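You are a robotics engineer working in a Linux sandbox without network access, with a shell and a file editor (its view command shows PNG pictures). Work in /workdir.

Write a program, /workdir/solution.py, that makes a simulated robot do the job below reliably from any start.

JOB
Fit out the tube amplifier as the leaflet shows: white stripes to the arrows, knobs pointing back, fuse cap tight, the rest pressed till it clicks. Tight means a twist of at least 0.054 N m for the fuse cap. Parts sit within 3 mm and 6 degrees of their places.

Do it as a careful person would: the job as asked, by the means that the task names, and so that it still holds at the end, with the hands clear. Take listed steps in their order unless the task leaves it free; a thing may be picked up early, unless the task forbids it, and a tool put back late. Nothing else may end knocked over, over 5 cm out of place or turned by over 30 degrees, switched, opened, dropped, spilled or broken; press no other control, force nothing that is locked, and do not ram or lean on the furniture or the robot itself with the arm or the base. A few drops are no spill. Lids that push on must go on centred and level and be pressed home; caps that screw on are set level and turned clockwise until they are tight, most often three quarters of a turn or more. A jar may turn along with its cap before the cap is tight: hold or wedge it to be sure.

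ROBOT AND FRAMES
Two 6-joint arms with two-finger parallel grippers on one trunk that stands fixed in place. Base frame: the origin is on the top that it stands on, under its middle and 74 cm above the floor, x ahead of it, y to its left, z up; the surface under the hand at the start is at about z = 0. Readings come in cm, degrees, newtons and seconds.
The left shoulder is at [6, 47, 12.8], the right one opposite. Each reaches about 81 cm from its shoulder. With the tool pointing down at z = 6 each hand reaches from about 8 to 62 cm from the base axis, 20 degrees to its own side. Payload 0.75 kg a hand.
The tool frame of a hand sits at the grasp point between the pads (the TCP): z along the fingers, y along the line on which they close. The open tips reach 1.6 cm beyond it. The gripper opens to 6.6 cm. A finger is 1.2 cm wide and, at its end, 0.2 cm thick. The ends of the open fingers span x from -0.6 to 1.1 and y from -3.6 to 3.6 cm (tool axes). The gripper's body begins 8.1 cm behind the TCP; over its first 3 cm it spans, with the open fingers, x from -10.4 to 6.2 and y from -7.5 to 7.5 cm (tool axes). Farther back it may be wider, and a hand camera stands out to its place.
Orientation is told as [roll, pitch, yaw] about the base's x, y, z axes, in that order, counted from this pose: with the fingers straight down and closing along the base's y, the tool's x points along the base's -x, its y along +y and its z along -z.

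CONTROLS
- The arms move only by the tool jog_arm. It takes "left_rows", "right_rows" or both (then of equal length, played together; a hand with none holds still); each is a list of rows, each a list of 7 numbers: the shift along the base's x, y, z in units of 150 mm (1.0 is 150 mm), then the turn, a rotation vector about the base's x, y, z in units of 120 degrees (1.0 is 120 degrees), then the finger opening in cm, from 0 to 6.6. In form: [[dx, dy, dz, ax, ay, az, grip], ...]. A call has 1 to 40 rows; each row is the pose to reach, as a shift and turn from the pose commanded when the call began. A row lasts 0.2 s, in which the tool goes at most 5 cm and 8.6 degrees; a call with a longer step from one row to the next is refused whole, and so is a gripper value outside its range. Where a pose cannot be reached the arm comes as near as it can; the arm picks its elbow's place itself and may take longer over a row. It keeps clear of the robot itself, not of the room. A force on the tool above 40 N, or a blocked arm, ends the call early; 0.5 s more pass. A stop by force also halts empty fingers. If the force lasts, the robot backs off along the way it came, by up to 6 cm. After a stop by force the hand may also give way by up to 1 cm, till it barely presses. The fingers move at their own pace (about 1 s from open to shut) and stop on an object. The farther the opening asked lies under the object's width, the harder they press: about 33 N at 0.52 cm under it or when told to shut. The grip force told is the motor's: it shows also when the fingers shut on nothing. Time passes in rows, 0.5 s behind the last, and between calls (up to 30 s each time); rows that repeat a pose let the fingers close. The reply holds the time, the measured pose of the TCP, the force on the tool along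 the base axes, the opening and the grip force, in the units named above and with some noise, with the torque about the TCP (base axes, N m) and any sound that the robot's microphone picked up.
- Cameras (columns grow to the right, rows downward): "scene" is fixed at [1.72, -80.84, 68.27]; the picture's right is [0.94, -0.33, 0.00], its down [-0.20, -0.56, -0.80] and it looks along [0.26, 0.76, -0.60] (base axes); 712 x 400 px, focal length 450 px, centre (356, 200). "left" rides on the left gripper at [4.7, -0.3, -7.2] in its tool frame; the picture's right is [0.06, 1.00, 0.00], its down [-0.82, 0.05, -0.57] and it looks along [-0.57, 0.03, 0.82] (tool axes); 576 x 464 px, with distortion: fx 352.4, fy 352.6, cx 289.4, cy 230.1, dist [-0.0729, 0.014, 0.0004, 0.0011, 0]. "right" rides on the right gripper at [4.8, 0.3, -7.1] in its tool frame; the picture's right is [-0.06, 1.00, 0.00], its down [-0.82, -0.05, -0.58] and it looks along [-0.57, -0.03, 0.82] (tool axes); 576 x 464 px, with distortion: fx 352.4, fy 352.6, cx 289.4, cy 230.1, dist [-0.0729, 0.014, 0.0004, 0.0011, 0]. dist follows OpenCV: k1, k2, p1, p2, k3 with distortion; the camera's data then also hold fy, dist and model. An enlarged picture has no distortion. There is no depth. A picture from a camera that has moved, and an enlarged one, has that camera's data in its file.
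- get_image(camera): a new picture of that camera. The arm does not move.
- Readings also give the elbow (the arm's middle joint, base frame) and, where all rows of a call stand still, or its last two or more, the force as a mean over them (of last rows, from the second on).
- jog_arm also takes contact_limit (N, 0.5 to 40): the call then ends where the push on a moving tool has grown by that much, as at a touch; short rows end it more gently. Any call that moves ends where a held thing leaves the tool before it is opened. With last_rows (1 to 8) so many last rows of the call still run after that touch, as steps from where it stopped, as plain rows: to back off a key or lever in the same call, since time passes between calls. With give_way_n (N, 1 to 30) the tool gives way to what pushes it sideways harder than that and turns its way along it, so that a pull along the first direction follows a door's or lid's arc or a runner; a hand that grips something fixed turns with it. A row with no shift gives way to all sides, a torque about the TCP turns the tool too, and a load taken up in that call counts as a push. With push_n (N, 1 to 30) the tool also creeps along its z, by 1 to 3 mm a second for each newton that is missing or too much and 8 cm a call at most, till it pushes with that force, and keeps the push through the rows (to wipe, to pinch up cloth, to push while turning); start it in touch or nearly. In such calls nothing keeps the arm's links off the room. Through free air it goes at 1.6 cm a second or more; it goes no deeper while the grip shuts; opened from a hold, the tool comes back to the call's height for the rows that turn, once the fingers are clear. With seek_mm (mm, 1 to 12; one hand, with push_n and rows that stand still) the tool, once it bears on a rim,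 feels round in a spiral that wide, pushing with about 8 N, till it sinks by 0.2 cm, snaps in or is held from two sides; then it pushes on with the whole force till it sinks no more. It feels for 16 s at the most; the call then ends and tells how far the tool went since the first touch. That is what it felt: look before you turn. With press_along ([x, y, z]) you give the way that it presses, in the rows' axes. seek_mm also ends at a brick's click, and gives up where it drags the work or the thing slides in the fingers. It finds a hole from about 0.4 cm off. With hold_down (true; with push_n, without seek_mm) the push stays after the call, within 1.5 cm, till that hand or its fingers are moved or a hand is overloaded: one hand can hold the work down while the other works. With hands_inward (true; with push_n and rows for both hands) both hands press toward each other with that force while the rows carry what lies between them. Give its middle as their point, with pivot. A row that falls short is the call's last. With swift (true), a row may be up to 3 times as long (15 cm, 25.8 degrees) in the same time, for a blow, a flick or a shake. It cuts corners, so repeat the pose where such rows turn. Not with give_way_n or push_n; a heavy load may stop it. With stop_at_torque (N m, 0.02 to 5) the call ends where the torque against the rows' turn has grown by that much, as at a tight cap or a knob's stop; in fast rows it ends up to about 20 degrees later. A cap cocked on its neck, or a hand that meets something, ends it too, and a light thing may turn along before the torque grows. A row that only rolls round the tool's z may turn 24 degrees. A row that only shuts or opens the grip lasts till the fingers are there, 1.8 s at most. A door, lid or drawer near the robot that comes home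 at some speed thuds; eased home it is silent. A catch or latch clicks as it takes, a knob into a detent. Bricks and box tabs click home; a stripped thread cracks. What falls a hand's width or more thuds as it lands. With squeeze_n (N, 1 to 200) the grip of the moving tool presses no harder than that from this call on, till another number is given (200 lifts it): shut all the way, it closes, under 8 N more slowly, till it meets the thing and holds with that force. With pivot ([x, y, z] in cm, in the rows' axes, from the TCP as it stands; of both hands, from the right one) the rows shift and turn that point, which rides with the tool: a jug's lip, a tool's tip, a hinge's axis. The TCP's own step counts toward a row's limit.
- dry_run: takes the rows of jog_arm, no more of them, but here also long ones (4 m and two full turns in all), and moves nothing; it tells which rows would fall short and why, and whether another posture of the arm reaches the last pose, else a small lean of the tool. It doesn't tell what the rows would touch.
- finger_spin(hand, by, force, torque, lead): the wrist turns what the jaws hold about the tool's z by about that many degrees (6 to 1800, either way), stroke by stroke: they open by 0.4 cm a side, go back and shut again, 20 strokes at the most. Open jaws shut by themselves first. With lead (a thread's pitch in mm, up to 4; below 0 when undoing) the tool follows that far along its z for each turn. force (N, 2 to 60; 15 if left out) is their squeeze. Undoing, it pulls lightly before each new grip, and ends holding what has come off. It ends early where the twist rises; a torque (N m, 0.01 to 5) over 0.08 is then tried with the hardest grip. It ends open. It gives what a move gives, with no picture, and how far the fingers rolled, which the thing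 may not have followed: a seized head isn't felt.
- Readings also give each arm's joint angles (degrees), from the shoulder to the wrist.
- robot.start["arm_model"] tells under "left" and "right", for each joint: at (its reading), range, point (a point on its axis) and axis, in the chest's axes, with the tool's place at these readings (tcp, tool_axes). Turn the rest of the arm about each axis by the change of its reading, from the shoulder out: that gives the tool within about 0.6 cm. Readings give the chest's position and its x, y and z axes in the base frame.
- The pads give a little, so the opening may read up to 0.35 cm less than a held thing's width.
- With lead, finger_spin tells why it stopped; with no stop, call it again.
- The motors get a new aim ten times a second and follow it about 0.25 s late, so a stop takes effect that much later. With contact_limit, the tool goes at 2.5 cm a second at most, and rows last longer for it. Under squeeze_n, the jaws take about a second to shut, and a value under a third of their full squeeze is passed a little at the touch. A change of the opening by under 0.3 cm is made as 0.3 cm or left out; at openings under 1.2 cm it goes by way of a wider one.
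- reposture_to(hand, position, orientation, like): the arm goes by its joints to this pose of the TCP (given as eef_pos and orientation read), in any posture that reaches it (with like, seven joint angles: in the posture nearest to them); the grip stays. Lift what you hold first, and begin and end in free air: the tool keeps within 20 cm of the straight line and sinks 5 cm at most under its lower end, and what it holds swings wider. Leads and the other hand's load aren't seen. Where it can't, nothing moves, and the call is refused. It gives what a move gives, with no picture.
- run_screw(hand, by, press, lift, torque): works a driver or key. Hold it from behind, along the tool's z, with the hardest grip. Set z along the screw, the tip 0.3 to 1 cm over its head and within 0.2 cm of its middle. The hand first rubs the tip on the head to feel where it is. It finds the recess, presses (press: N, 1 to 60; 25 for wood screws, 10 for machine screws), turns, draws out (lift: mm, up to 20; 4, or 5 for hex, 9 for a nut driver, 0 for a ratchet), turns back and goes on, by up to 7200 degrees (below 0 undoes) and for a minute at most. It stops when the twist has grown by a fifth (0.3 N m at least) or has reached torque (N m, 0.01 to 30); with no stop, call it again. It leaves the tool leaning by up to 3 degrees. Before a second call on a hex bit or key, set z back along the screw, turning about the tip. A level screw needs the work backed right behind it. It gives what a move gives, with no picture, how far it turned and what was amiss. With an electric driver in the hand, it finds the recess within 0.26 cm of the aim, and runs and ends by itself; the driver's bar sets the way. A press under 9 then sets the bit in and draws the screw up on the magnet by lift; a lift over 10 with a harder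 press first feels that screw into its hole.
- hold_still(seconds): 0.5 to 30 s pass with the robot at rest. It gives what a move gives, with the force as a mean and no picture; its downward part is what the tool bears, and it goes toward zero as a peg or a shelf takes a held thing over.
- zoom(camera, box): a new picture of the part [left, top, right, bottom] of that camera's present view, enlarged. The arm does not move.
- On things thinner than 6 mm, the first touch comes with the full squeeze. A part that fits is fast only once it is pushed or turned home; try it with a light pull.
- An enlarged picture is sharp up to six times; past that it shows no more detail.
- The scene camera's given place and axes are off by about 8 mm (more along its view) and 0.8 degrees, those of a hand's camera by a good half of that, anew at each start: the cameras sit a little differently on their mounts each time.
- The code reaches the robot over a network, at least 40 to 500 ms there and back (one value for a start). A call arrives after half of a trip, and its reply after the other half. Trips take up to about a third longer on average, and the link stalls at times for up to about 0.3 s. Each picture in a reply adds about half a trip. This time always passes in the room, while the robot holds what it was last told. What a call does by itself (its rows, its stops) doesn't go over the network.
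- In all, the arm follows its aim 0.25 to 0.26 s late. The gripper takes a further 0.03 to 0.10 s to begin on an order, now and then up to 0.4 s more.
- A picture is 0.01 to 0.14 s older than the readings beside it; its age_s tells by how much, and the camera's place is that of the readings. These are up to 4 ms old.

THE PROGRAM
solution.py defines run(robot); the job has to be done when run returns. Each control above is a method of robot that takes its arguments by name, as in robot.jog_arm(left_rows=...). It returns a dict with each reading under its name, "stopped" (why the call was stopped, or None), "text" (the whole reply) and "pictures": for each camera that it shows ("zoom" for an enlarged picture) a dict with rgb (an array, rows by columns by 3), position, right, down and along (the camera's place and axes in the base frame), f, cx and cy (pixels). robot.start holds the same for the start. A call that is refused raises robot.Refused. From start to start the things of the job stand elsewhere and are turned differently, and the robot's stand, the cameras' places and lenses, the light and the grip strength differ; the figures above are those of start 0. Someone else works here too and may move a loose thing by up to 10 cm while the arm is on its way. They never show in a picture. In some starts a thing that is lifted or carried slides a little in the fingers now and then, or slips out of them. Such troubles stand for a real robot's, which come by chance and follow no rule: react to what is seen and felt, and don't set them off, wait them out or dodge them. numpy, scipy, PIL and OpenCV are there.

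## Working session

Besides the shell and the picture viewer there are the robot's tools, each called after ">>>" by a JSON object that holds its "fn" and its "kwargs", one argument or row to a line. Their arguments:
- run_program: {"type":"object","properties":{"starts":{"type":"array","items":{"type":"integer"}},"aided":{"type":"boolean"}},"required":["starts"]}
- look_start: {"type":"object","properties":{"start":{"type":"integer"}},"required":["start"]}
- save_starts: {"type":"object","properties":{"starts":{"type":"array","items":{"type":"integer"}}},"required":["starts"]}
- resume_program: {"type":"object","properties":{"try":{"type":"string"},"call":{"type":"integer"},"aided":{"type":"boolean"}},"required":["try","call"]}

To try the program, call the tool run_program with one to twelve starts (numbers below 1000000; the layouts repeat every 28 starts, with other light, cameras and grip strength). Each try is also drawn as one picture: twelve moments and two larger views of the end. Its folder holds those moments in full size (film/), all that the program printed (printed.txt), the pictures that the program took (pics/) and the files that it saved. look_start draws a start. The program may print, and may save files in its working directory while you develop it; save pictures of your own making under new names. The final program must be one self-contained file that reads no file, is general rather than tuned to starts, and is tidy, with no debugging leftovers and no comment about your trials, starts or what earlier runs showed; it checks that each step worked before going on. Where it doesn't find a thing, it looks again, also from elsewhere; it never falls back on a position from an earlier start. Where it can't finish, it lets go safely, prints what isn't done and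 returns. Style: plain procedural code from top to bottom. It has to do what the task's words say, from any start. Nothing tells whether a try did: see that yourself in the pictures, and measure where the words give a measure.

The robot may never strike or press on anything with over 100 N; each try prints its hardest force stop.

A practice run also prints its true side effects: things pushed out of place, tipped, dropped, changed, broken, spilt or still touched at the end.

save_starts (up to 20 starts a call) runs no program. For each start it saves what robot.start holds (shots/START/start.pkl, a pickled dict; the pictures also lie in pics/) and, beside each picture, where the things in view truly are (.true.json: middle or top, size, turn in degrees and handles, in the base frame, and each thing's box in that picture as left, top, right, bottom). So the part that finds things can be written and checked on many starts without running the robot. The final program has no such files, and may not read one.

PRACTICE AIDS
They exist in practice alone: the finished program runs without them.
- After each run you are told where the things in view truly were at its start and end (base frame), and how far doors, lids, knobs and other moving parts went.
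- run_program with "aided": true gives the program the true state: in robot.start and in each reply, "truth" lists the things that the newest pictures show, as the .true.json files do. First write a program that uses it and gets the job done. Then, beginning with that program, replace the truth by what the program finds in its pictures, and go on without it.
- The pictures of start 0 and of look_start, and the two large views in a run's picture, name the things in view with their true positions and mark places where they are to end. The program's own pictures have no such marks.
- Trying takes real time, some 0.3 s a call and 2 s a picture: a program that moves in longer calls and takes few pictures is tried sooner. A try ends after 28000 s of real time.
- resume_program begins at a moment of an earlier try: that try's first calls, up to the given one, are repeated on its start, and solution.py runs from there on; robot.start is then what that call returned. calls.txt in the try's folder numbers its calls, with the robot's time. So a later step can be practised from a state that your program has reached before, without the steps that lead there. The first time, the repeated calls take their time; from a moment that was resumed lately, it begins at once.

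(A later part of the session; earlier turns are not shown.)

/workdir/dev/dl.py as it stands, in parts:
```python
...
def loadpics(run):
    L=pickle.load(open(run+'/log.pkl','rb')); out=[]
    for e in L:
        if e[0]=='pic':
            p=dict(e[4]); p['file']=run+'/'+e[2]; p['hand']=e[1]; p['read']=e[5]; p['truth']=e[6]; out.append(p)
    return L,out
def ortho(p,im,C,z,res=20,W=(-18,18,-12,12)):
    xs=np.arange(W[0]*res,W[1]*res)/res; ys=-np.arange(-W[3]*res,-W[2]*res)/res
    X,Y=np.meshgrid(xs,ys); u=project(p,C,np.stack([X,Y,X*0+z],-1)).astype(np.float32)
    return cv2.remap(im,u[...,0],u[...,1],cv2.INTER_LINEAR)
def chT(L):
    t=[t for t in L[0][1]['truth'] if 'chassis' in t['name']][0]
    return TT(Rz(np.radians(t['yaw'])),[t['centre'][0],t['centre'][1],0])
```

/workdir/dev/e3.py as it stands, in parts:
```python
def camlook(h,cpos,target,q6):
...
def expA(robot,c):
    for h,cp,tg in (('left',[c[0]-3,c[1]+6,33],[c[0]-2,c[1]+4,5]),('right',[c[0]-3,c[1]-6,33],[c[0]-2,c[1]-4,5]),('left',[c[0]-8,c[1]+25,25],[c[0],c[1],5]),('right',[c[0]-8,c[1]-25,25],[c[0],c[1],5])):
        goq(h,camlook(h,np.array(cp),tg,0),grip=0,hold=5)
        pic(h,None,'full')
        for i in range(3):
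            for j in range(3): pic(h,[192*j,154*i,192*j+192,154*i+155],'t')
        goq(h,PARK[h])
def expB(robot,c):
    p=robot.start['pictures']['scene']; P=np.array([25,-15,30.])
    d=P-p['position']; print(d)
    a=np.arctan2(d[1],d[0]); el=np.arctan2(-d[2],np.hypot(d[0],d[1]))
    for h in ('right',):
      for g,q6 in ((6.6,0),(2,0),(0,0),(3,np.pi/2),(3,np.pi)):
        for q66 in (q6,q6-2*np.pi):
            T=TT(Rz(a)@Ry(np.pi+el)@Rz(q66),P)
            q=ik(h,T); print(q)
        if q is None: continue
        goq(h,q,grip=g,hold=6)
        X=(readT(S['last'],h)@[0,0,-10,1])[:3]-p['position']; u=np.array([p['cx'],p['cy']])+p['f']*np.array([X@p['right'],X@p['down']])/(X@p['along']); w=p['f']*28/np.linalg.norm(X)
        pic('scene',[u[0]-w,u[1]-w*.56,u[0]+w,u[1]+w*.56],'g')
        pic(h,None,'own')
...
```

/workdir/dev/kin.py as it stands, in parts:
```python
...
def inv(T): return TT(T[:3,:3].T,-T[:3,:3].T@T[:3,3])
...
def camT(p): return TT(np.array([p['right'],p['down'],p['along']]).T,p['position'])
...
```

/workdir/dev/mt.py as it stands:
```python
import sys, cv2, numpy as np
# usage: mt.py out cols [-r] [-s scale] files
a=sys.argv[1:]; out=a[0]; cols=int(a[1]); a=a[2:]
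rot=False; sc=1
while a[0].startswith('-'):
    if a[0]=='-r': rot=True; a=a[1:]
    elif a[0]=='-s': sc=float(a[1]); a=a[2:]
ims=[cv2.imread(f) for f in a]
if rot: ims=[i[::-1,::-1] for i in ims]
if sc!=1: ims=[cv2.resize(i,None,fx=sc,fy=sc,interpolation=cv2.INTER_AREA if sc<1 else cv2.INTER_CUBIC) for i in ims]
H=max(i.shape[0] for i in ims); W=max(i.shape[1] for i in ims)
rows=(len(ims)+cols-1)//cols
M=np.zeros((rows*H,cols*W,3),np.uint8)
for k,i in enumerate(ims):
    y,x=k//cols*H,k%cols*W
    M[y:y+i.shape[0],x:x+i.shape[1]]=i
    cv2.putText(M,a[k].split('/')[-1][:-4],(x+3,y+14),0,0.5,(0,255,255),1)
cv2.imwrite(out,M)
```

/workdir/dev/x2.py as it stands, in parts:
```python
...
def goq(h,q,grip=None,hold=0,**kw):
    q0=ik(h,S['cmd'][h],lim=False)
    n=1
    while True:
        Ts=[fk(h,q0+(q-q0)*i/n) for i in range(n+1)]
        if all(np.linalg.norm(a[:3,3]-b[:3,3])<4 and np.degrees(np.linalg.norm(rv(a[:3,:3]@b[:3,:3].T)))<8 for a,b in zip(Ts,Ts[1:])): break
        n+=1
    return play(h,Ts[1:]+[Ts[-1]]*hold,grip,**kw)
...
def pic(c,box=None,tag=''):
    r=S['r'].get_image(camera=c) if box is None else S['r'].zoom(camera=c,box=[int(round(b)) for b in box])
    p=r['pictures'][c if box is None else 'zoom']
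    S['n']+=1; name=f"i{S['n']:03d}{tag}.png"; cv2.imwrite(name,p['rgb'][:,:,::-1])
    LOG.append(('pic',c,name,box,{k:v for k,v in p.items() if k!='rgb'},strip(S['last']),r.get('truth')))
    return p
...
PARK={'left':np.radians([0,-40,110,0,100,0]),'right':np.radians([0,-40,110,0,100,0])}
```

```bash
cd /workdir; ls -d runs/* | tail -3; cat runs/009_start0/printed.txt | cut -c1-130
```

```text
runs/009_start0
runs/009_start3
runs/009_start8
a [-0.33 -0.68  0.13] [ 0.1  1.3 -0.3] lag [-0.87 -1.    0.94  1.19  0.71 -0.75] [-2.2, -3.0, -1.1] 9.8
hold [-0.28 -0.61  0.12] [ 0.2  1.1 -0.2] lag [-0.76 -0.98  0.93  0.99  0.49 -0.72] [-1.9, -1.7, -0.5] 10.7
hold [-0.27 -0.6   0.13] [ 0.2  1.1 -0.2] lag [-0.76 -0.95  0.88  0.99  0.52 -0.72] [-0.9, -1.7, -0.3] 11.5
hold [-0.27 -0.59  0.14] [ 0.2  1.1 -0.2] lag [-0.75 -0.94  0.85  0.99  0.54 -0.71] [-0.4, -1.2, -0.2] 12.4
0 0.1 [-0.23 -0.54  0.08] [ 0.2  1.1 -0.2] lag [-0.63 -0.91  0.93  0.99  0.42 -0.59] [-1.2, -1.6, -2.0] 13.2
0 0.2 [-0.17 -0.45  0.18] [ 0.2  1.1 -0.2] lag [-0.49 -0.85  0.66  0.99  0.63 -0.44] [-1.8, -1.8, -1.2] 14.1
0 0.3 [-0.08 -0.35  0.13] [ 0.2  1.1 -0.1] lag [-0.38 -0.69  0.57  0.99  0.56 -0.44] [-1.8, -1.8, -1.1] 15.0
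0 0.4 [ 0.04 -0.37  0.2 ] [ 0.2  1.1 -0.1] lag [-0.43 -0.72  0.47  0.99  0.69 -0.48] [-1.6, -1.7, -1.0] 15.8
0 0.5 [ 0.13 -0.27  0.22] [ 0.2  1.1 -0.1] lag [-0.32 -0.58  0.28  0.99  0.76 -0.37] [-1.3, -2.1, -1.9] 16.7
0 0.6 [ 0.22 -0.29  0.21] [0.2 1.1 0. ] lag [-0.32 -0.62  0.34  0.99  0.73 -0.48] [-1.8, -1.7, -1.6] 17.5
0 0.7 [ 0.33 -0.3   0.24] [0.2 1.1 0. ] lag [-0.35 -0.63  0.3   0.99  0.79 -0.5 ] [-1.1, -1.7, -1.3] 18.4
0 0.8 [ 0.35 -0.28  0.24] [0.2 1.1 0. ] lag [-0.22 -0.69  0.36  0.99  0.78 -0.37] [-1.5, -2.1, -1.9] 19.2
0 0.7 [ 0.38 -0.25  0.25] [0.2 1.1 0. ] lag [-0.37 -0.5   0.13  0.99  0.83 -0.51] [-2.2, -1.6, -1.7] 20.1
0 0.6 [ 0.39 -0.25  0.23] [0.3 1.  0. ] lag [-0.51 -0.44  0.09  0.99  0.71 -0.67] [-1.2, -1.4, -1.4] 20.9
0 0.5 [ 0.39 -0.25  0.23] [0.3 1.  0. ] lag [-0.64 -0.34 -0.04  0.99  0.73 -0.8 ] [-0.9, -1.3, -0.2] 21.8
0 0.4 [ 0.39 -0.24  0.24] [0.3 1.  0. ] lag [-0.77 -0.22 -0.2   0.99  0.77 -0.92] [0.2, 0.5, -0.1] 22.7
0 0.3 [ 0.34 -0.2   0.24] [0.3 1.  0. ] lag [-0.8  -0.11 -0.33  0.99  0.79 -0.95] [1.1, 1.0, -0.2] 23.5
0 0.2 [ 0.29 -0.16  0.21] [0.3 1.  0. ] lag [-0.83  0.02 -0.42  0.99  0.76 -0.98] [0.2, 0.0, 1.0] 24.4
0 0.1 [ 0.26 -0.15  0.2 ] [0.3 1.  0. ] lag [-0.91  0.11 -0.51  0.99  0.75 -1.06] [1.9, 0.5, 0.4] 25.2
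0 0.0 [ 0.12 -0.07  0.23] [0.3 1.  0. ] lag [-0.78  0.17 -0.64  1.    0.82 -0.94] [1.7, 1.3, 0.2] 26.1
0 -0.1 [0.01 0.   0.22] [0.2 1.1 0. ] lag [-0.7   0.33 -0.82  0.99  0.93 -0.85] [1.0, 1.6, 0.8] 26.9
0 -0.2 [-0.01 -0.03  0.18] [0.2 1.1 0. ] lag [-0.84  0.38 -0.8   0.99  0.86 -0.99] [1.9, 2.2, 1.8] 27.8
0 -0.3 [-0.17 -0.01  0.11] [ 0.1  1.1 -0. ] lag [-0.74  0.43 -0.72  0.99  0.83 -0.89] [2.4, 2.2, -0.1] 28.7
0 -0.4 [-0.3   0.01  0.1 ] [ 0.1  1.1 -0. ] lag [-0.69  0.43 -0.7   0.99  0.8  -0.84] [1.2, 2.2, 1.0] 29.5
0 -0.5 [-0.34 -0.02  0.09] [ 0.   1.2 -0. ] lag [-0.79  0.51 -0.78  0.99  0.9  -0.95] [2.6, 2.0, 1.2] 30.4
0 -0.6 [-0.48 -0.03  0.07] [ 0.   1.2 -0. ] lag [-0.75  0.46 -0.67  0.99  0.84 -0.9 ] [2.5, 2.3, 0.5] 31.2
0 -0.5 [-0.49 -0.03  0.07] [ 0.   1.2 -0. ] lag [-0.6   0.35 -0.54  0.99  0.82 -0.76] [0.8, 1.5, 0.4] 32.1
0 -0.4 [-0.49 -0.04  0.07] [ 0.   1.2 -0. ] lag [-0.48  0.23 -0.4   0.99  0.8  -0.63] [1.6, 1.3, 0.6] 33.0
0 -0.3 [-0.5  -0.05  0.07] [ 0.   1.2 -0. ] lag [-0.34  0.1  -0.25  0.99  0.78 -0.49] [1.7, 0.6, 0.4] 33.8
0 -0.2 [-0.5  -0.07  0.08] [ 0.   1.2 -0. ] lag [-0.22 -0.04 -0.1   0.99  0.77 -0.37] [-0.7, -0.1, -1.4] 34.7
0 -0.1 [-0.45 -0.1   0.09] [ 0.   1.2 -0. ] lag [-0.18 -0.14 -0.    0.99  0.78 -0.33] [-1.1, 1.0, -1.0] 35.5
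0 0.0 [-0.32 -0.19  0.1 ] [ 0.   1.2 -0. ] lag [-0.3  -0.25  0.11  0.99  0.78 -0.46] [-1.0, -1.0, 0.4] 36.4
1 0.1 [-0.31 -0.18  0.11] [ 0.   1.2 -0. ] lag [-0.4  -0.38  0.24  0.99  0.77 -0.55] [-1.4, -2.5, -0.9] 37.2
1 0.2 [-0.3  -0.17  0.13] [ 0.   1.2 -0. ] lag [-0.5  -0.51  0.36  0.99  0.79 -0.65] [-1.0, -1.2, -1.3] 38.1
1 0.3 [-0.25 -0.06  0.2 ] [0.2 1.1 0. ] lag [-0.56 -0.59  0.32  1.    0.71 -0.71] [-1.8, -2.1, -1.4] 38.9
1 0.4 [-0.23 -0.03  0.21] [0.2 1.1 0. ] lag [-0.64 -0.68  0.41  1.    0.71 -0.8 ] [-1.2, -2.1, -0.4] 39.8
1 0.5 [-0.19  0.04  0.21] [0.2 1.1 0. ] lag [-0.72 -0.68  0.42  1.    0.7  -0.88] [-1.4, -2.5, -0.6] 40.6
1 0.6 [-0.12  0.17  0.3 ] [0.3 1.  0. ] lag [-0.79 -0.66  0.21  1.    0.78 -0.94] [-0.8, -2.3, -1.4] 41.5
1 0.7 [-0.09  0.21  0.28] [0.2 1.1 0. ] lag [-0.88 -0.65  0.24  0.99  0.84 -1.03] [-1.9, -1.8, -0.6] 42.4
1 0.8 [-0.06  0.35  0.26] [0.2 1.1 0. ] lag [-0.88 -0.55  0.17  1.    0.82 -1.03] [0.2, -2.7, -0.6] 43.2
1 0.7 [-0.06  0.37  0.27] [0.2 1.1 0. ] lag [-0.77 -0.37 -0.07  1.    0.88 -0.92] [0.1, -1.7, -1.0] 44.1
1 0.6 [-0.06  0.37  0.27] [0.2 1.1 0. ] lag [-0.68 -0.22 -0.26  1.    0.91 -0.83] [0.7, 0.6, -0.1] 44.9
1 0.5 [-0.07  0.37  0.27] [0.2 1.1 0. ] lag [-0.58 -0.07 -0.43  1.    0.94 -0.73] [1.1, 2.2, -0.3] 45.8
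1 0.4 [-0.07  0.37  0.27] [0.2 1.1 0. ] lag [-0.49  0.08 -0.61  1.    0.97 -0.64] [1.2, 1.8, 0.4] 46.7
1 0.3 [-0.07  0.36  0.26] [0.2 1.1 0. ] lag [-0.41  0.22 -0.76  1.    0.98 -0.56] [1.2, 2.0, 0.3] 47.5
1 0.2 [-0.1   0.34  0.19] [ 0.1  1.1 -0. ] lag [-0.29  0.4  -0.84  0.99  0.97 -0.44] [2.2, 2.1, 0.7] 48.4
1 0.1 [-0.07  0.3   0.19] [ 0.1  1.1 -0. ] lag [-0.28  0.52 -0.98  0.99  1.   -0.43] [1.4, 2.6, 1.4] 49.2
1 0.0 [-0.15  0.16  0.15] [ 0.1  1.1 -0. ] lag [-0.21  0.39 -0.74  0.99  0.9  -0.36] [1.5, 4.0, 0.4] 50.1
1 -0.1 [-0.11 -0.03  0.13] [ 0.1  1.1 -0. ] lag [-0.34  0.3  -0.6   0.99  0.84 -0.5 ] [1.2, 4.0, 0.8] 50.9
1 -0.2 [-0.07 -0.1   0.13] [ 0.   1.2 -0. ] lag [-0.37  0.45 -0.78  0.98  0.97 -0.52] [2.4, 2.7, 0.0] 51.8
1 -0.3 [-0.07 -0.11  0.12] [ 0.   1.2 -0.1] lag [-0.28  0.59 -0.92  0.99  0.98 -0.33] [1.7, 2.8, 0.8] 52.6
1 -0.4 [-0.17 -0.23  0.1 ] [ 0.   1.2 -0. ] lag [-0.17  0.46 -0.73  0.98  0.91 -0.32] [1.7, 2.9, 0.5] 53.5
1 -0.5 [-0.03 -0.35  0.13] [ 0.1  1.1 -0.1] lag [-0.38  0.51 -0.84  0.99  0.88 -0.43] [1.5, 3.3, 0.7] 54.4
1 -0.6 [-0.09 -0.43  0.12] [ 0.   1.2 -0.1] lag [-0.27  0.54 -0.86  0.98  0.97 -0.33] [2.5, 2.9, 1.0] 55.2
1 -0.5 [-0.09 -0.44  0.12] [ 0.   1.2 -0.1] lag [-0.38  0.37 -0.66  0.98  0.94 -0.43] [1.1, 3.0, 0.3] 56.1
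1 -0.4 [-0.09 -0.45  0.11] [ 0.   1.2 -0.1] lag [-0.48  0.21 -0.45  0.98  0.89 -0.53] [0.0, 0.9, 0.1] 56.9
1 -0.3 [-0.09 -0.45  0.12] [ 0.   1.2 -0.1] lag [-0.58  0.05 -0.29  0.98  0.88 -0.63] [0.8, 0.4, -0.3] 57.8
1 -0.2 [-0.08 -0.45  0.12] [ 0.   1.2 -0.1] lag [-0.68 -0.09 -0.12  0.98  0.86 -0.73] [-0.4, -0.6, -1.1] 58.7
1 -0.1 [-0.08 -0.44  0.13] [ 0.1  1.1 -0.1] lag [-0.77 -0.29  0.1   0.99  0.74 -0.82] [-1.7, -1.3, -0.2] 59.5
1 0.0 [-0.07 -0.43  0.14] [ 0.1  1.1 -0.1] lag [-0.87 -0.42  0.23  0.99  0.73 -0.92] [-0.7, -1.3, -0.1] 60.4
2 0.1 [-0.1  -0.46  0.17] [ 0.   1.2 -0.1] lag [-0.85 -0.41  0.36  0.98  0.7  -0.9 ] [-1.2, -1.8, -1.2] 61.2
2 0.2 [-0.13 -0.46  0.23] [-0.   1.2 -0.1] lag [-0.81 -0.37  0.39  0.98  0.73 -0.85] [-1.2, -1.8, -0.8] 62.1
2 0.3 [-0.09 -0.42  0.37] [ 0.   1.2 -0.1] lag [-0.83 -0.34  0.28  0.98  0.71 -0.87] [-1.4, -2.2, -1.7] 63.0
2 0.4 [-0.09 -0.4   0.46] [-0.   1.2 -0. ] lag [-0.81 -0.24  0.18  0.98  0.81 -0.94] [-0.6, -2.0, -1.0] 63.8
2 0.5 [-0.11 -0.39  0.53] [-0.   1.2 -0. ] lag [-0.77 -0.24  0.23  0.98  0.75 -0.9 ] [-0.8, -1.9, -1.7] 64.7
2 0.6 [-0.1  -0.41  0.62] [-0.   1.2 -0. ] lag [-0.8  -0.26  0.27  0.97  0.73 -0.93] [-1.0, -1.5, -1.7] 65.5
2 0.7 [-0.1  -0.41  0.69] [-0.   1.2 -0. ] lag [-0.8  -0.25  0.32  0.97  0.67 -0.93] [-0.8, -1.6, -2.0] 66.4
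2 0.8 [-0.07 -0.37  0.81] [-0.   1.2 -0. ] lag [-0.8  -0.16  0.18  0.97  0.73 -0.93] [-1.1, -1.4, -1.5] 67.2
2 0.7 [-0.07 -0.33  0.91] [ 0.   1.2 -0.1] lag [-0.77 -0.22 -0.14  0.98  1.   -0.79] [-0.4, -1.1, -1.5] 68.1
2 0.6 [-0.04 -0.29  0.92] [ 0.1  1.1 -0. ] lag [-0.77 -0.22 -0.35  0.98  1.12 -0.9 ] [-0.9, -1.1, -1.1] 68.9
2 0.5 [ 0.01 -0.23  0.9 ] [ 0.3  1.  -0.1] lag [-0.79 -0.23 -0.5   0.99  1.07 -0.82] [-0.5, 0.4, 0.2] 69.8
2 0.4 [ 0.05 -0.16  0.91] [ 0.5  0.8 -0.1] lag [-0.78 -0.3  -0.62  1.01  0.97 -0.82] [0.1, 0.2, 0.3] 70.7
2 0.3 [ 0.08 -0.11  0.89] [ 0.6  0.8 -0.1] lag [-0.78 -0.28 -0.8   1.01  1.03 -0.82] [0.8, 1.3, 0.9] 71.5
2 0.2 [ 0.12 -0.09  0.85] [ 0.7  0.6 -0.1] lag [-0.76 -0.36 -0.82  0.92  0.92 -0.8 ] [0.5, 0.2, 0.8] 72.4
2 0.1 [ 0.12 -0.06  0.76] [ 0.8  0.5 -0.1] lag [-0.74 -0.38 -0.81  0.93  0.84 -0.77] [1.0, 1.1, 0.6] 73.2
2 0.0 [ 0.08 -0.12  0.64] [ 0.7  0.6 -0.1] lag [-0.74 -0.45 -0.7   0.92  0.89 -0.78] [1.2, 1.1, 0.6] 74.1
2 -0.1 [ 0.1  -0.09  0.58] [ 0.7  0.6 -0.1] lag [-0.73 -0.4  -0.84  0.92  0.98 -0.78] [1.1, 1.5, 1.7] 74.9
2 -0.2 [ 0.06 -0.12  0.45] [ 0.7  0.6 -0.1] lag [-0.71 -0.48 -0.68  0.92  0.9  -0.76] [0.4, 0.4, 1.5] 75.8
2 -0.3 [ 0.1  -0.11  0.37] [ 0.7  0.6 -0.1] lag [-0.75 -0.43 -0.77  0.92  0.95 -0.8 ] [0.3, 0.9, 1.0] 76.7
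2 -0.4 [ 0.1 -0.1  0.3] [ 0.8  0.5 -0.1] lag [-0.75 -0.5  -0.76  0.93  0.9  -0.8 ] [0.7, 0.6, 0.9] 77.5
2 -0.5 [ 0.09 -0.11  0.23] [ 0.8  0.5 -0.1] lag [-0.74 -0.54 -0.77  0.93  0.95 -0.8 ] [-0.3, -0.1, 0.8] 78.4
2 -0.6 [ 0.09 -0.11  0.19] [ 0.8  0.5 -0.1] lag [-0.74 -0.56 -0.86  0.93  1.06 -0.8 ] [0.7, 0.6, 1.2] 79.2
2 -0.5 [ 0.06 -0.09  0.13] [ 0.8  0.5 -0.1] lag [-0.68 -0.51 -0.61  0.93  0.76 -0.74] [-0.1, 0.6, 1.8] 80.1
2 -0.4 [ 0.03 -0.13  0.11] [ 0.7  0.6 -0.1] lag [-0.68 -0.5  -0.39  0.92  0.63 -0.74] [1.4, -0.1, 1.3] 80.9
2 -0.3 [-0.01 -0.18  0.1 ] [ 0.6  0.7 -0.1] lag [-0.67 -0.45 -0.24  0.92  0.63 -0.72] [0.5, 0.1, 0.4] 81.8
2 -0.2 [-0.02 -0.19  0.1 ] [ 0.6  0.8 -0.1] lag [-0.72 -0.44 -0.05  1.02  0.44 -0.79] [0.8, -0.1, -0.3] 82.7
2 -0.1 [-0.09 -0.26  0.11] [0.3 1.  0. ] lag [-0.68 -0.33 -0.    1.    0.68 -0.84] [0.0, -1.1, -0.7] 83.5
2 0.0 [-0.14 -0.31  0.12] [ 0.1  1.1 -0. ] lag [-0.66 -0.31  0.14  0.99  0.71 -0.81] [-0.7, -1.9, -1.1] 84.4
r 1 [-0.12 -0.3   0.13] [ 0.1  1.  -0.4] lag [-0.62 -0.28  0.09  0.89  0.73 -0.86] [-1.1, -1.1, -0.2] 85.2
r 1 [-0.17 -0.26  0.14] [ 0.3  1.2 -0.6] lag [-0.69 -0.34  0.14  1.2   0.64 -1.28] [-1.0, -1.1, -1.6] 86.1
r 1 [-0.15 -0.38  0.16] [-0.   1.2 -1.4] lag [-0.72 -0.32  0.08  1.    0.96 -0.97] [-1.7, -2.3, -1.7] 86.9
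r 1 [-0.12 -0.37  0.17] [-0.   1.1 -1.8] lag [-0.69 -0.35  0.09  0.9   0.87 -1.03] [-0.3, -0.2, -0.8] 87.8
r 1 [-0.09 -0.36  0.17] [-0.1  1.  -2.3] lag [-0.67 -0.31  0.04  0.81  0.87 -0.99] [-0.2, -0.7, -0.6] 88.7
r 1 [-0.15 -0.28  0.18] [ 0.2  1.2 -2.6] lag [-0.69 -0.32  0.04  1.11  0.78 -1.26] [-0.6, -0.8, -1.0] 89.6
r -1 [-0.07 -0.32  0.17] [ 0.   0.9 -2.9] lag [-0.66 -0.29  0.02  0.81  0.76 -0.39] [-0.2, -1.8, -0.7] 90.5
r -1 [-0.14 -0.23  0.19] [ 0.3  1.1 -2. ] lag [-0.65 -0.29 -0.01  1.11  0.72 -0.82] [0.2, -1.1, -0.2] 91.3
r -1 [-0.1  -0.31  0.17] [ 0.1  1.  -2. ] lag [-0.67 -0.3   0.04  0.91  0.78 -0.31] [-0.7, -1.8, -1.4] 92.2
r -1 [-0.14 -0.23  0.22] [ 0.3  1.1 -1.2] lag [-0.65 -0.29 -0.07  1.1   0.79 -0.62] [-1.1, -1.0, -1.0] 93.0
r -1 [-0.12 -0.3   0.22] [ 0.1  1.1 -1.1] lag [-0.68 -0.31 -0.05  1.    0.89 -0.23] [-1.2, -1.1, -0.6] 93.9
r -1 [-0.07 -0.24  0.19] [ 0.2  0.9 -0.5] lag [-0.64 -0.28 -0.03  0.9   0.64 -0.28] [0.2, 0.2, -0.3] 94.8
r -1 [-0.14 -0.29  0.22] [0.1 1.1 0.1] lag [-0.64 -0.3  -0.06  0.99  0.91 -0.39] [-0.8, -0.2, 0.3] 95.6
r -1 [-0.09 -0.24  0.22] [0.3 1.  0.7] lag [-0.66 -0.3  -0.07  0.99  0.72 -0.52] [-1.3, -1.2, -0.9] 96.5
r -1 [-0.17 -0.29  0.23] [0.2 1.2 1.5] lag [-0.65 -0.32 -0.06  1.07  0.95 -0.81] [-1.7, -2.9, -0.9] 97.3
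r -1 [-0.12 -0.2   0.23] [0.3 1.1 1.5] lag [-0.64 -0.26 -0.13  1.09  0.77 -0.31] [0.5, 0.8, -0.5] 98.2
r 1 [-0.18 -0.27  0.26] [0.2 1.3 1.5] lag [-0.67 -0.3  -0.13  1.17  1.02 -0.85] [-1.7, -1.3, -0.9] 99.0
r 1 [-0.13 -0.22  0.26] [0.3 1.1 1.2] lag [-0.64 -0.31 -0.12  1.09  0.81 -1.01] [-0.2, -0.3, -0.7] 99.9
r 1 [-0.08 -0.27  0.26] [0.1 1.  0.8] lag [-0.64 -0.28 -0.16  0.88  0.9  -1.08] [0.1, -0.4, -1.1] 100.7
r 1 [-0.18 -0.31  0.26] [0.  1.2 0.6] lag [-0.6  -0.32 -0.12  0.98  1.09 -1.34] [-1.9, -2.1, -1.1] 101.6
fix [ 0.17 -0.08  0.23] [ 0.4  0.1 -0.5] lag [-1.08 -0.52 -0.32  1.29  1.21 -1.38] [0.6, -2.1, -0.2] 102.5
fix [0.03 0.17 0.12] [ 0.4 -0.4 -0.1] lag [-0.91 -0.59 -0.47  1.2   0.92 -1.1 ] [0.1, -0.6, 0.2] 103.3
fix [-0.02  0.19  0.08] [ 0.3 -0.3  0. ] lag [-0.66 -0.6  -0.61  1.11  0.67 -0.84] [0.3, 0.4, 0.7] 104.2
fix [-0.1   0.06  0.05] [-0.1 -0.1  0. ] lag [-0.41 -0.63 -0.67  1.01  0.76 -0.58] [0.1, -0.1, 1.2] 105.0
fix [-0.1   0.05  0.01] [-0.1 -0.   0. ] lag [-0.18 -0.6  -0.72  0.91  0.88 -0.33] [0.0, 1.6, 1.1] 105.9
fix [ 0.03 -0.01 -0.01] [-0.  0.  0.] lag [-0.22 -0.58 -0.73  0.91  0.86 -0.38] [0.0, 0.6, 1.5] 106.7
6.6 6.6 0.0
5 5.01 0.1
4 4.0 0.0
3 3.0 0.1
2 2.0 0.0
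1 1.0 0.0
0 0.0 25.8
```

```bash
cd /workdir/dev; cat > t3.py <<'E'
from dl import *
L,P=loadpics('../runs/009_start8'); W=chT(L)
outs=[]
for k in range(4):
    acc=None
    for p in P[10*k+1:10*k+10]:
        im=cv2.imread(p['file']); C=inv(W)@camT(P[10*k])
        o=ortho(p,im,C,4.5,res=24,W=(-20,20,-13,13)).astype(float); m=ortho(p,im*0+255,C,4.5,res=24,W=(-20,20,-13,13))==255
        if acc is None: acc=o*0; n=o*0
        acc+=o*m; n+=m
    outs.append((acc/np.maximum(n,1)).astype(np.uint8)); print(C[:3,3], [np.round(p['position'],2) for p in P[10*k:10*k+10:9]], P[10*k+1]['f'])
cv2.imwrite('../view/a.png',np.vstack([np.hstack(outs[:2]),np.hstack(outs[2:])]))
E
python3 t3.py; cd ..; sed -i 's/P=np.array(\[25,-15,30.\])/P=np.array([25,-22,17.])/; s/box=\[int(round(b)) for b in box\]/box=[int(np.clip(round(b),0,m)) for b,m in zip(box,((712,400) if c=="scene" else (576,464))*2)]/' dev/e3.py dev/x2.py; cat dev/kin.py dev/x2.py dev/e3.py > solution.py
```

```text
[-6.75 -2.5  32.9 ] [array([20.  ,  8.75, 32.9 ]), array([20.  ,  8.74, 32.91])] 941.4
[ 8.72 -0.37 34.28] [array([22.13, -6.72, 34.28]), array([22.13, -6.71, 34.29])] 941.4
[-25.74  -7.45  26.06] [array([15.05, 27.74, 26.06]), array([15.05, 27.74, 26.05])] 941.4
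[27.54 -5.63 26.44] [array([ 16.87, -25.54,  26.44]), array([ 16.87, -25.54,  26.44])] 941.4
```

View /workdir/view/a.png

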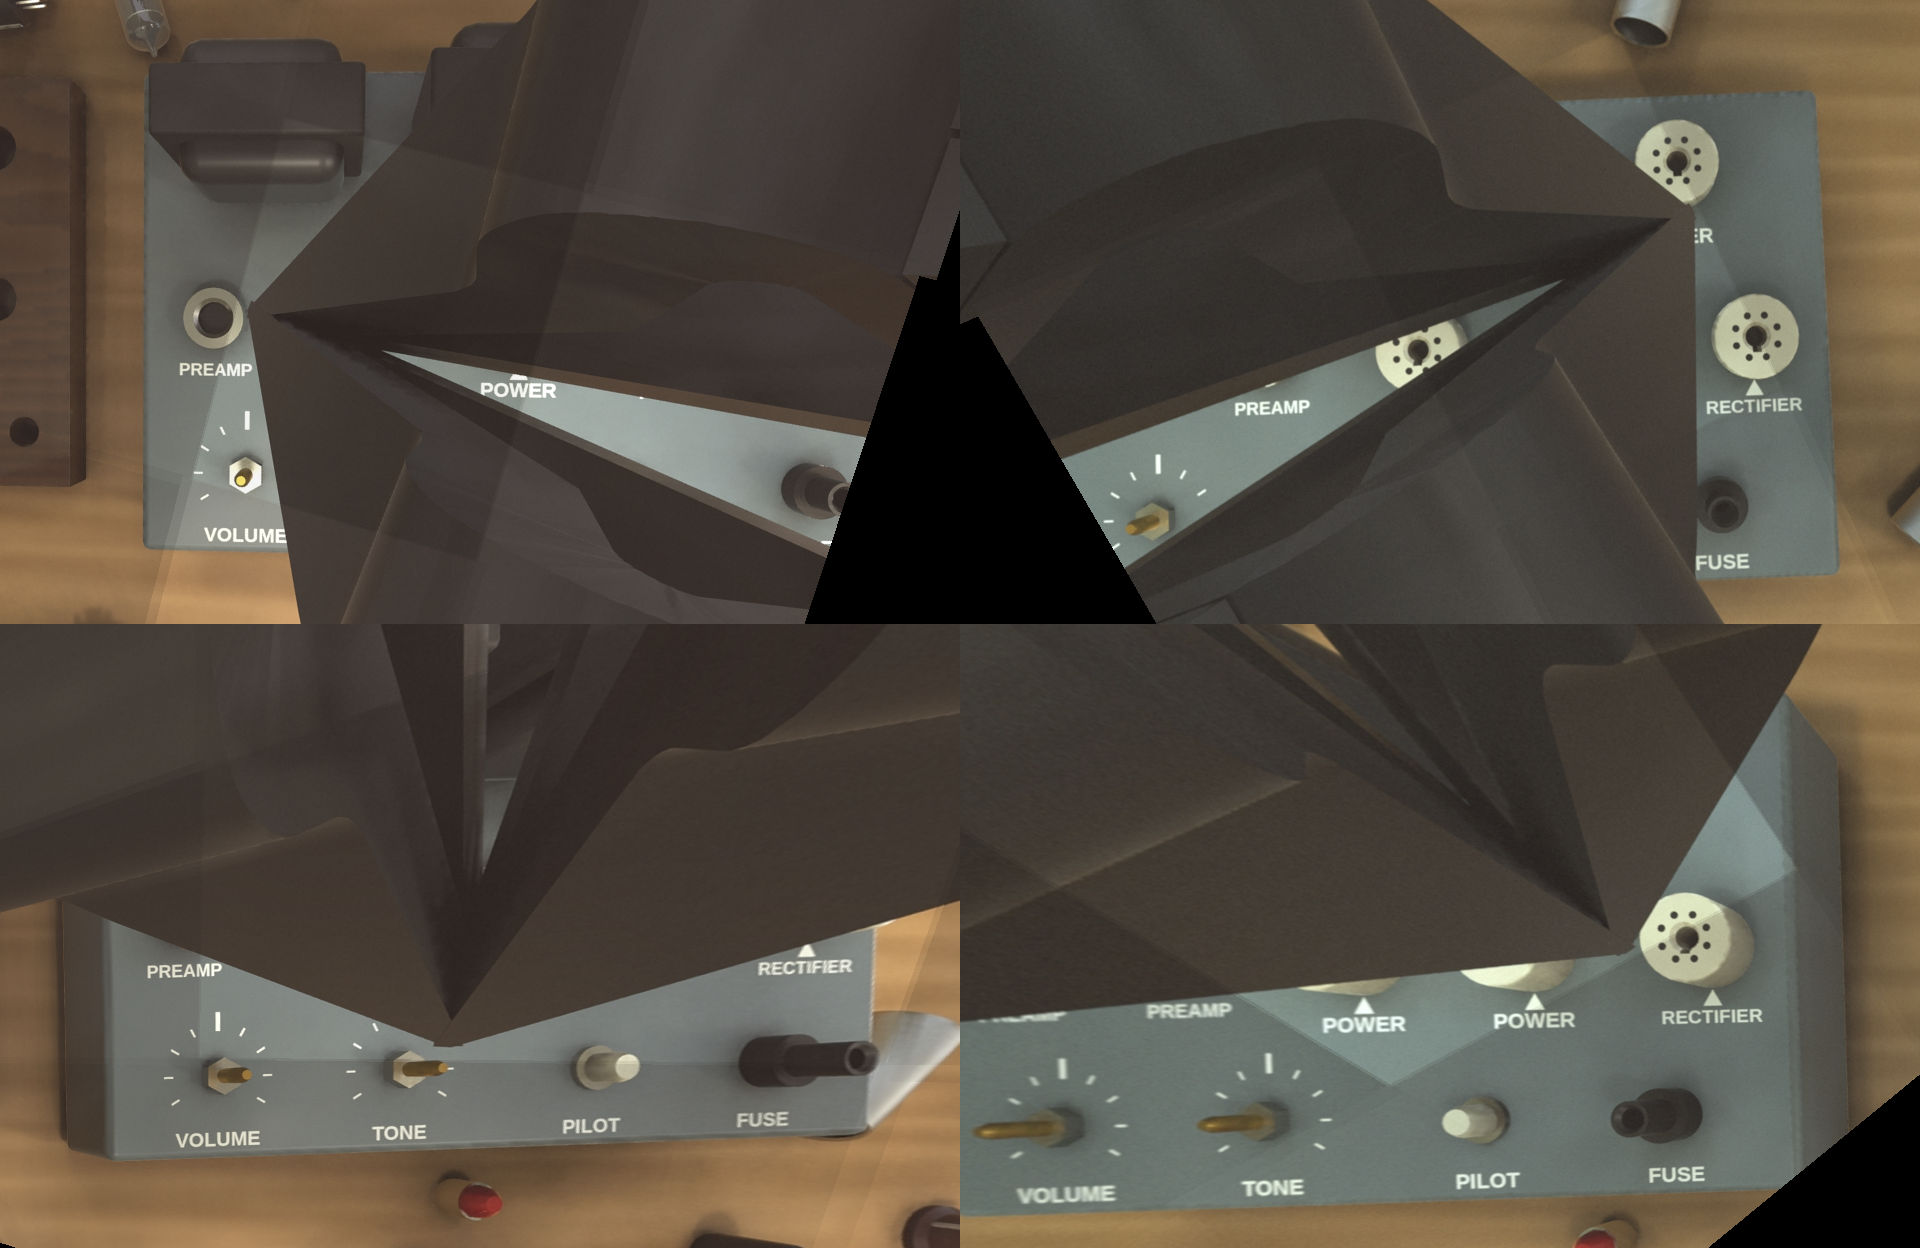

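```bash
cd /workdir; python3 - <<'E'
s=open('dev/e3.py').read()
a=s.index("    for h,cp,tg in"); b=s.index("def expB")
s=s[:a]+'''    for h,cp,tg in (('left',[c[0]-8,c[1]+1,36],[c[0]+5,c[1]+1,5]),('left',[c[0]-9,c[1]+7,28],[c[0]+4,c[1]+6,5]),('right',[c[0]-9,c[1]-9,28],[c[0]+4,c[1]-9,5]),('left',[c[0]-6,c[1]+28,22],[c[0]-2,c[1]-5,5])):
        goq(h,camlook(h,np.array(cp),tg,0),hold=5)
        pic(h,None,'full')
        for i in range(3):
            for j in range(3): pic(h,[192*j,154*i,192*j+192,154*i+155],'t')
        goq(h,PARK[h])
'''+s[b:]
open('dev/e3.py','w').write(s)
E
cat dev/kin.py dev/x2.py dev/e3.py > solution.py
```

```text
(no output)
```

>>> {"fn": "run_program", "kwargs": {
  "starts": [8,3],
  "aided": true
}}

```text
start 8: the program ran to its end; ended at 55 s after 61 calls; force stops 0; side effects: none; picture: runs/010_start8/film.png
truly, at the start (base frame, cm): amplifier chassis middle [22.5, 2.0, 5.9], turned -90.0 degrees; filter capacitor middle [3.1, 21.1, 1.8], turned -79.0 degrees; brown-based rectifier tube middle [32.5, 44.1, 2.1], turned 39.0 degrees; black-based power tube middle [37.5, 28.4, 1.6], turned 179.0 degrees; black-based power tube middle [6.5, 29.8, 1.6], turned 106.0 degrees; small preamp tube middle [37.5, 19.5, 1.0], turned -163.0 degrees; small preamp tube middle [40.2, 13.7, 1.0], turned 45.0 degrees; tube shield middle [39.6, -7.7, 1.4], turned -17.0 degrees; tube shield middle [14.8, -20.5, 1.4], turned -45.0 degrees; fuse cap middle [5.8, -15.8, 1.4], turned -97.0 degrees; pilot lamp jewel middle [9.3, -2.3, 0.9], turned -10.0 degrees; pointer knob middle [6.3, -27.7, 1.0], turned -38.0 degrees; pointer knob middle [0.0, -16.4, 1.0], turned -53.0 degrees; drilled tube block middle [24.0, 29.5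, 1.0], turned -90.0 degrees; amplifier leaflet middle [56.0, 4.9, 13.3], turned -87.0 degrees
truly, at the end (base frame, cm): amplifier chassis middle [22.5, 2.0, 5.9], turned -90.0 degrees; filter capacitor middle [3.1, 21.1, 1.8], turned -79.0 degrees; brown-based rectifier tube middle [32.5, 44.1, 2.1], turned 39.0 degrees; black-based power tube middle [37.5, 28.4, 1.6], turned 179.0 degrees; black-based power tube middle [6.5, 29.8, 1.6], turned 106.0 degrees; small preamp tube middle [37.5, 19.5, 1.0], turned -163.0 degrees; small preamp tube middle [40.2, 13.7, 1.0], turned 45.0 degrees; tube shield middle [39.6, -7.7, 1.4], turned -17.0 degrees; tube shield middle [14.8, -20.5, 1.4], turned -45.0 degrees; fuse cap middle [5.8, -15.8, 1.4], turned -97.0 degrees; pilot lamp jewel middle [9.3, -2.3, 0.9], turned -10.0 degrees; pointer knob middle [6.3, -27.7, 1.0], turned -38.0 degrees; pointer knob middle [0.0, -16.4, 1.0], turned -53.0 degrees; drilled tube block middle [24.0, 29.5, 1.0], turned -90.0 degrees
!! None ['left hand out of reach, approached as far as the arm can: row 8 (row 8: joint 5 at its end (1 is at the shoulder); short by 1.9 cm and 3.0 degrees)', "left joints allow a turn about the tool's z of: [110.0, -230.0]"]

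start 3: the program ran to its end; ended at 27 s after 21 calls; force stops 0; side effects: none; picture: runs/010_start3/film.png
truly, at the start (base frame, cm): amplifier chassis middle [33.3, -12.3, 5.9], turned -179.0 degrees; glass fuse middle [26.5, 19.5, 2.0], turned -90.0 degrees; filter capacitor middle [55.4, 11.8, 1.8], turned -40.0 degrees; brown-based rectifier tube middle [43.7, 4.7, 2.1], turned 92.0 degrees; black-based power tube middle [23.4, 5.6, 1.6], turned 39.0 degrees; black-based power tube middle [47.5, 25.3, 1.6], turned 16.0 degrees; small preamp tube middle [24.7, 31.5, 1.0], turned 67.0 degrees; small preamp tube middle [32.3, 29.9, 1.0], turned 14.0 degrees; tube shield middle [29.4, -36.5, 1.4], turned 141.0 degrees; tube shield middle [34.9, -27.8, 1.4], turned 12.0 degrees; fuse cap middle [49.3, -45.1, 1.4], turned -161.0 degrees; pilot lamp jewel middle [36.8, -43.8, 0.9], turned -8.0 degrees; pointer knob middle [23.0, -27.3, 1.0], turned 12.0 degrees; pointer knob middle [44.7, -34.7, 1.0], turned -62.0 degrees; drilled tube block middle [34.0, 19.5, 1.0], turned -90.0 degrees; amplifier leaflet middle [65.9, -16.6, 13.3], turned -95.0 degrees
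truly, at the end (base frame, cm): amplifier chassis middle [33.3, -12.3, 5.9], turned -179.0 degrees; glass fuse middle [26.5, 19.5, 2.0], turned -90.0 degrees; filter capacitor middle [55.4, 11.8, 1.8], turned -40.0 degrees; brown-based rectifier tube middle [43.7, 4.7, 2.1], turned 92.0 degrees; black-based power tube middle [23.4, 5.6, 1.6], turned 39.0 degrees; black-based power tube middle [47.5, 25.3, 1.6], turned 16.0 degrees; small preamp tube middle [24.7, 31.5, 1.0], turned 67.0 degrees; small preamp tube middle [32.3, 29.9, 1.0], turned 14.0 degrees; tube shield middle [29.4, -36.5, 1.4], turned 141.0 degrees; tube shield middle [34.9, -27.8, 1.4], turned 12.0 degrees; fuse cap middle [49.3, -45.1, 1.4], turned -161.0 degrees; pilot lamp jewel middle [36.8, -43.8, 0.9], turned -8.0 degrees; pointer knob middle [23.0, -27.3, 1.0], turned 12.0 degrees; pointer knob middle [44.7, -34.7, 1.0], turned -62.0 degrees; drilled tube block middle [34.0, 19.5, 1.0], turned -90.0 degrees; amplifier leaflet middle [65.9, -16.6, 13.3], turned -95.0 degrees
[ 25.23  68.27 -31.18]
[ 0.97976755  0.12650342  1.66106908 -0.09407561  1.74783033 -0.23512664]
[ 0.97976755  0.12650342  1.66106908 -0.09407561  1.74783033 -0.23512664]
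[ 0.97976755  0.12650342  1.66106908 -0.09407561  1.74783033 -0.23512664]
[ 0.97976755  0.12650342  1.66106908 -0.09407561  1.74783033 -0.23512664]
[ 0.97976755  0.12650342  1.66106908 -0.09407561  1.74783033 -0.23512664]
[ 0.97976755  0.12650342  1.66106908 -0.09407561  1.74783033 -0.23512664]
[ 0.97976755  0.12650342  1.66106908 -0.09407561  1.74783033  1.33566969]
[ 0.97976755  0.12650342  1.66106908 -0.09407561  1.74783033  1.33566969]
[ 0.97976755  0.12650342  1.66106908 -0.09407561  1.74783033  2.90646601]
[ 0.97976755  0.12650342  1.66106908 -0.09407561  1.74783033  2.90646601]
```

```bash
cd /workdir/dev; sed -i 's/009_start8/010_start8/' t3.py; python3 t3.py; cd ../runs/010_start3; python3 ../../dev/mt.py ../../view/b.png 2 i*g.png
```

```text
[-1.99 -6.5  36.16] [array([16.  ,  3.99, 36.16]), array([16.01,  3.99, 36.17])] 941.4
[-8.18 -7.83 28.05] [array([14.67, 10.18, 28.05]), array([14.67, 10.17, 28.05])] 941.4
[ 8.99 -9.29 28.24] [array([13.21, -6.99, 28.24]), array([13.21, -6.98, 28.24])] 941.4
[-29.46  -4.3   22.42] [array([18.2 , 31.46, 22.42]), array([18.2 , 31.46, 22.41])] 941.4
```

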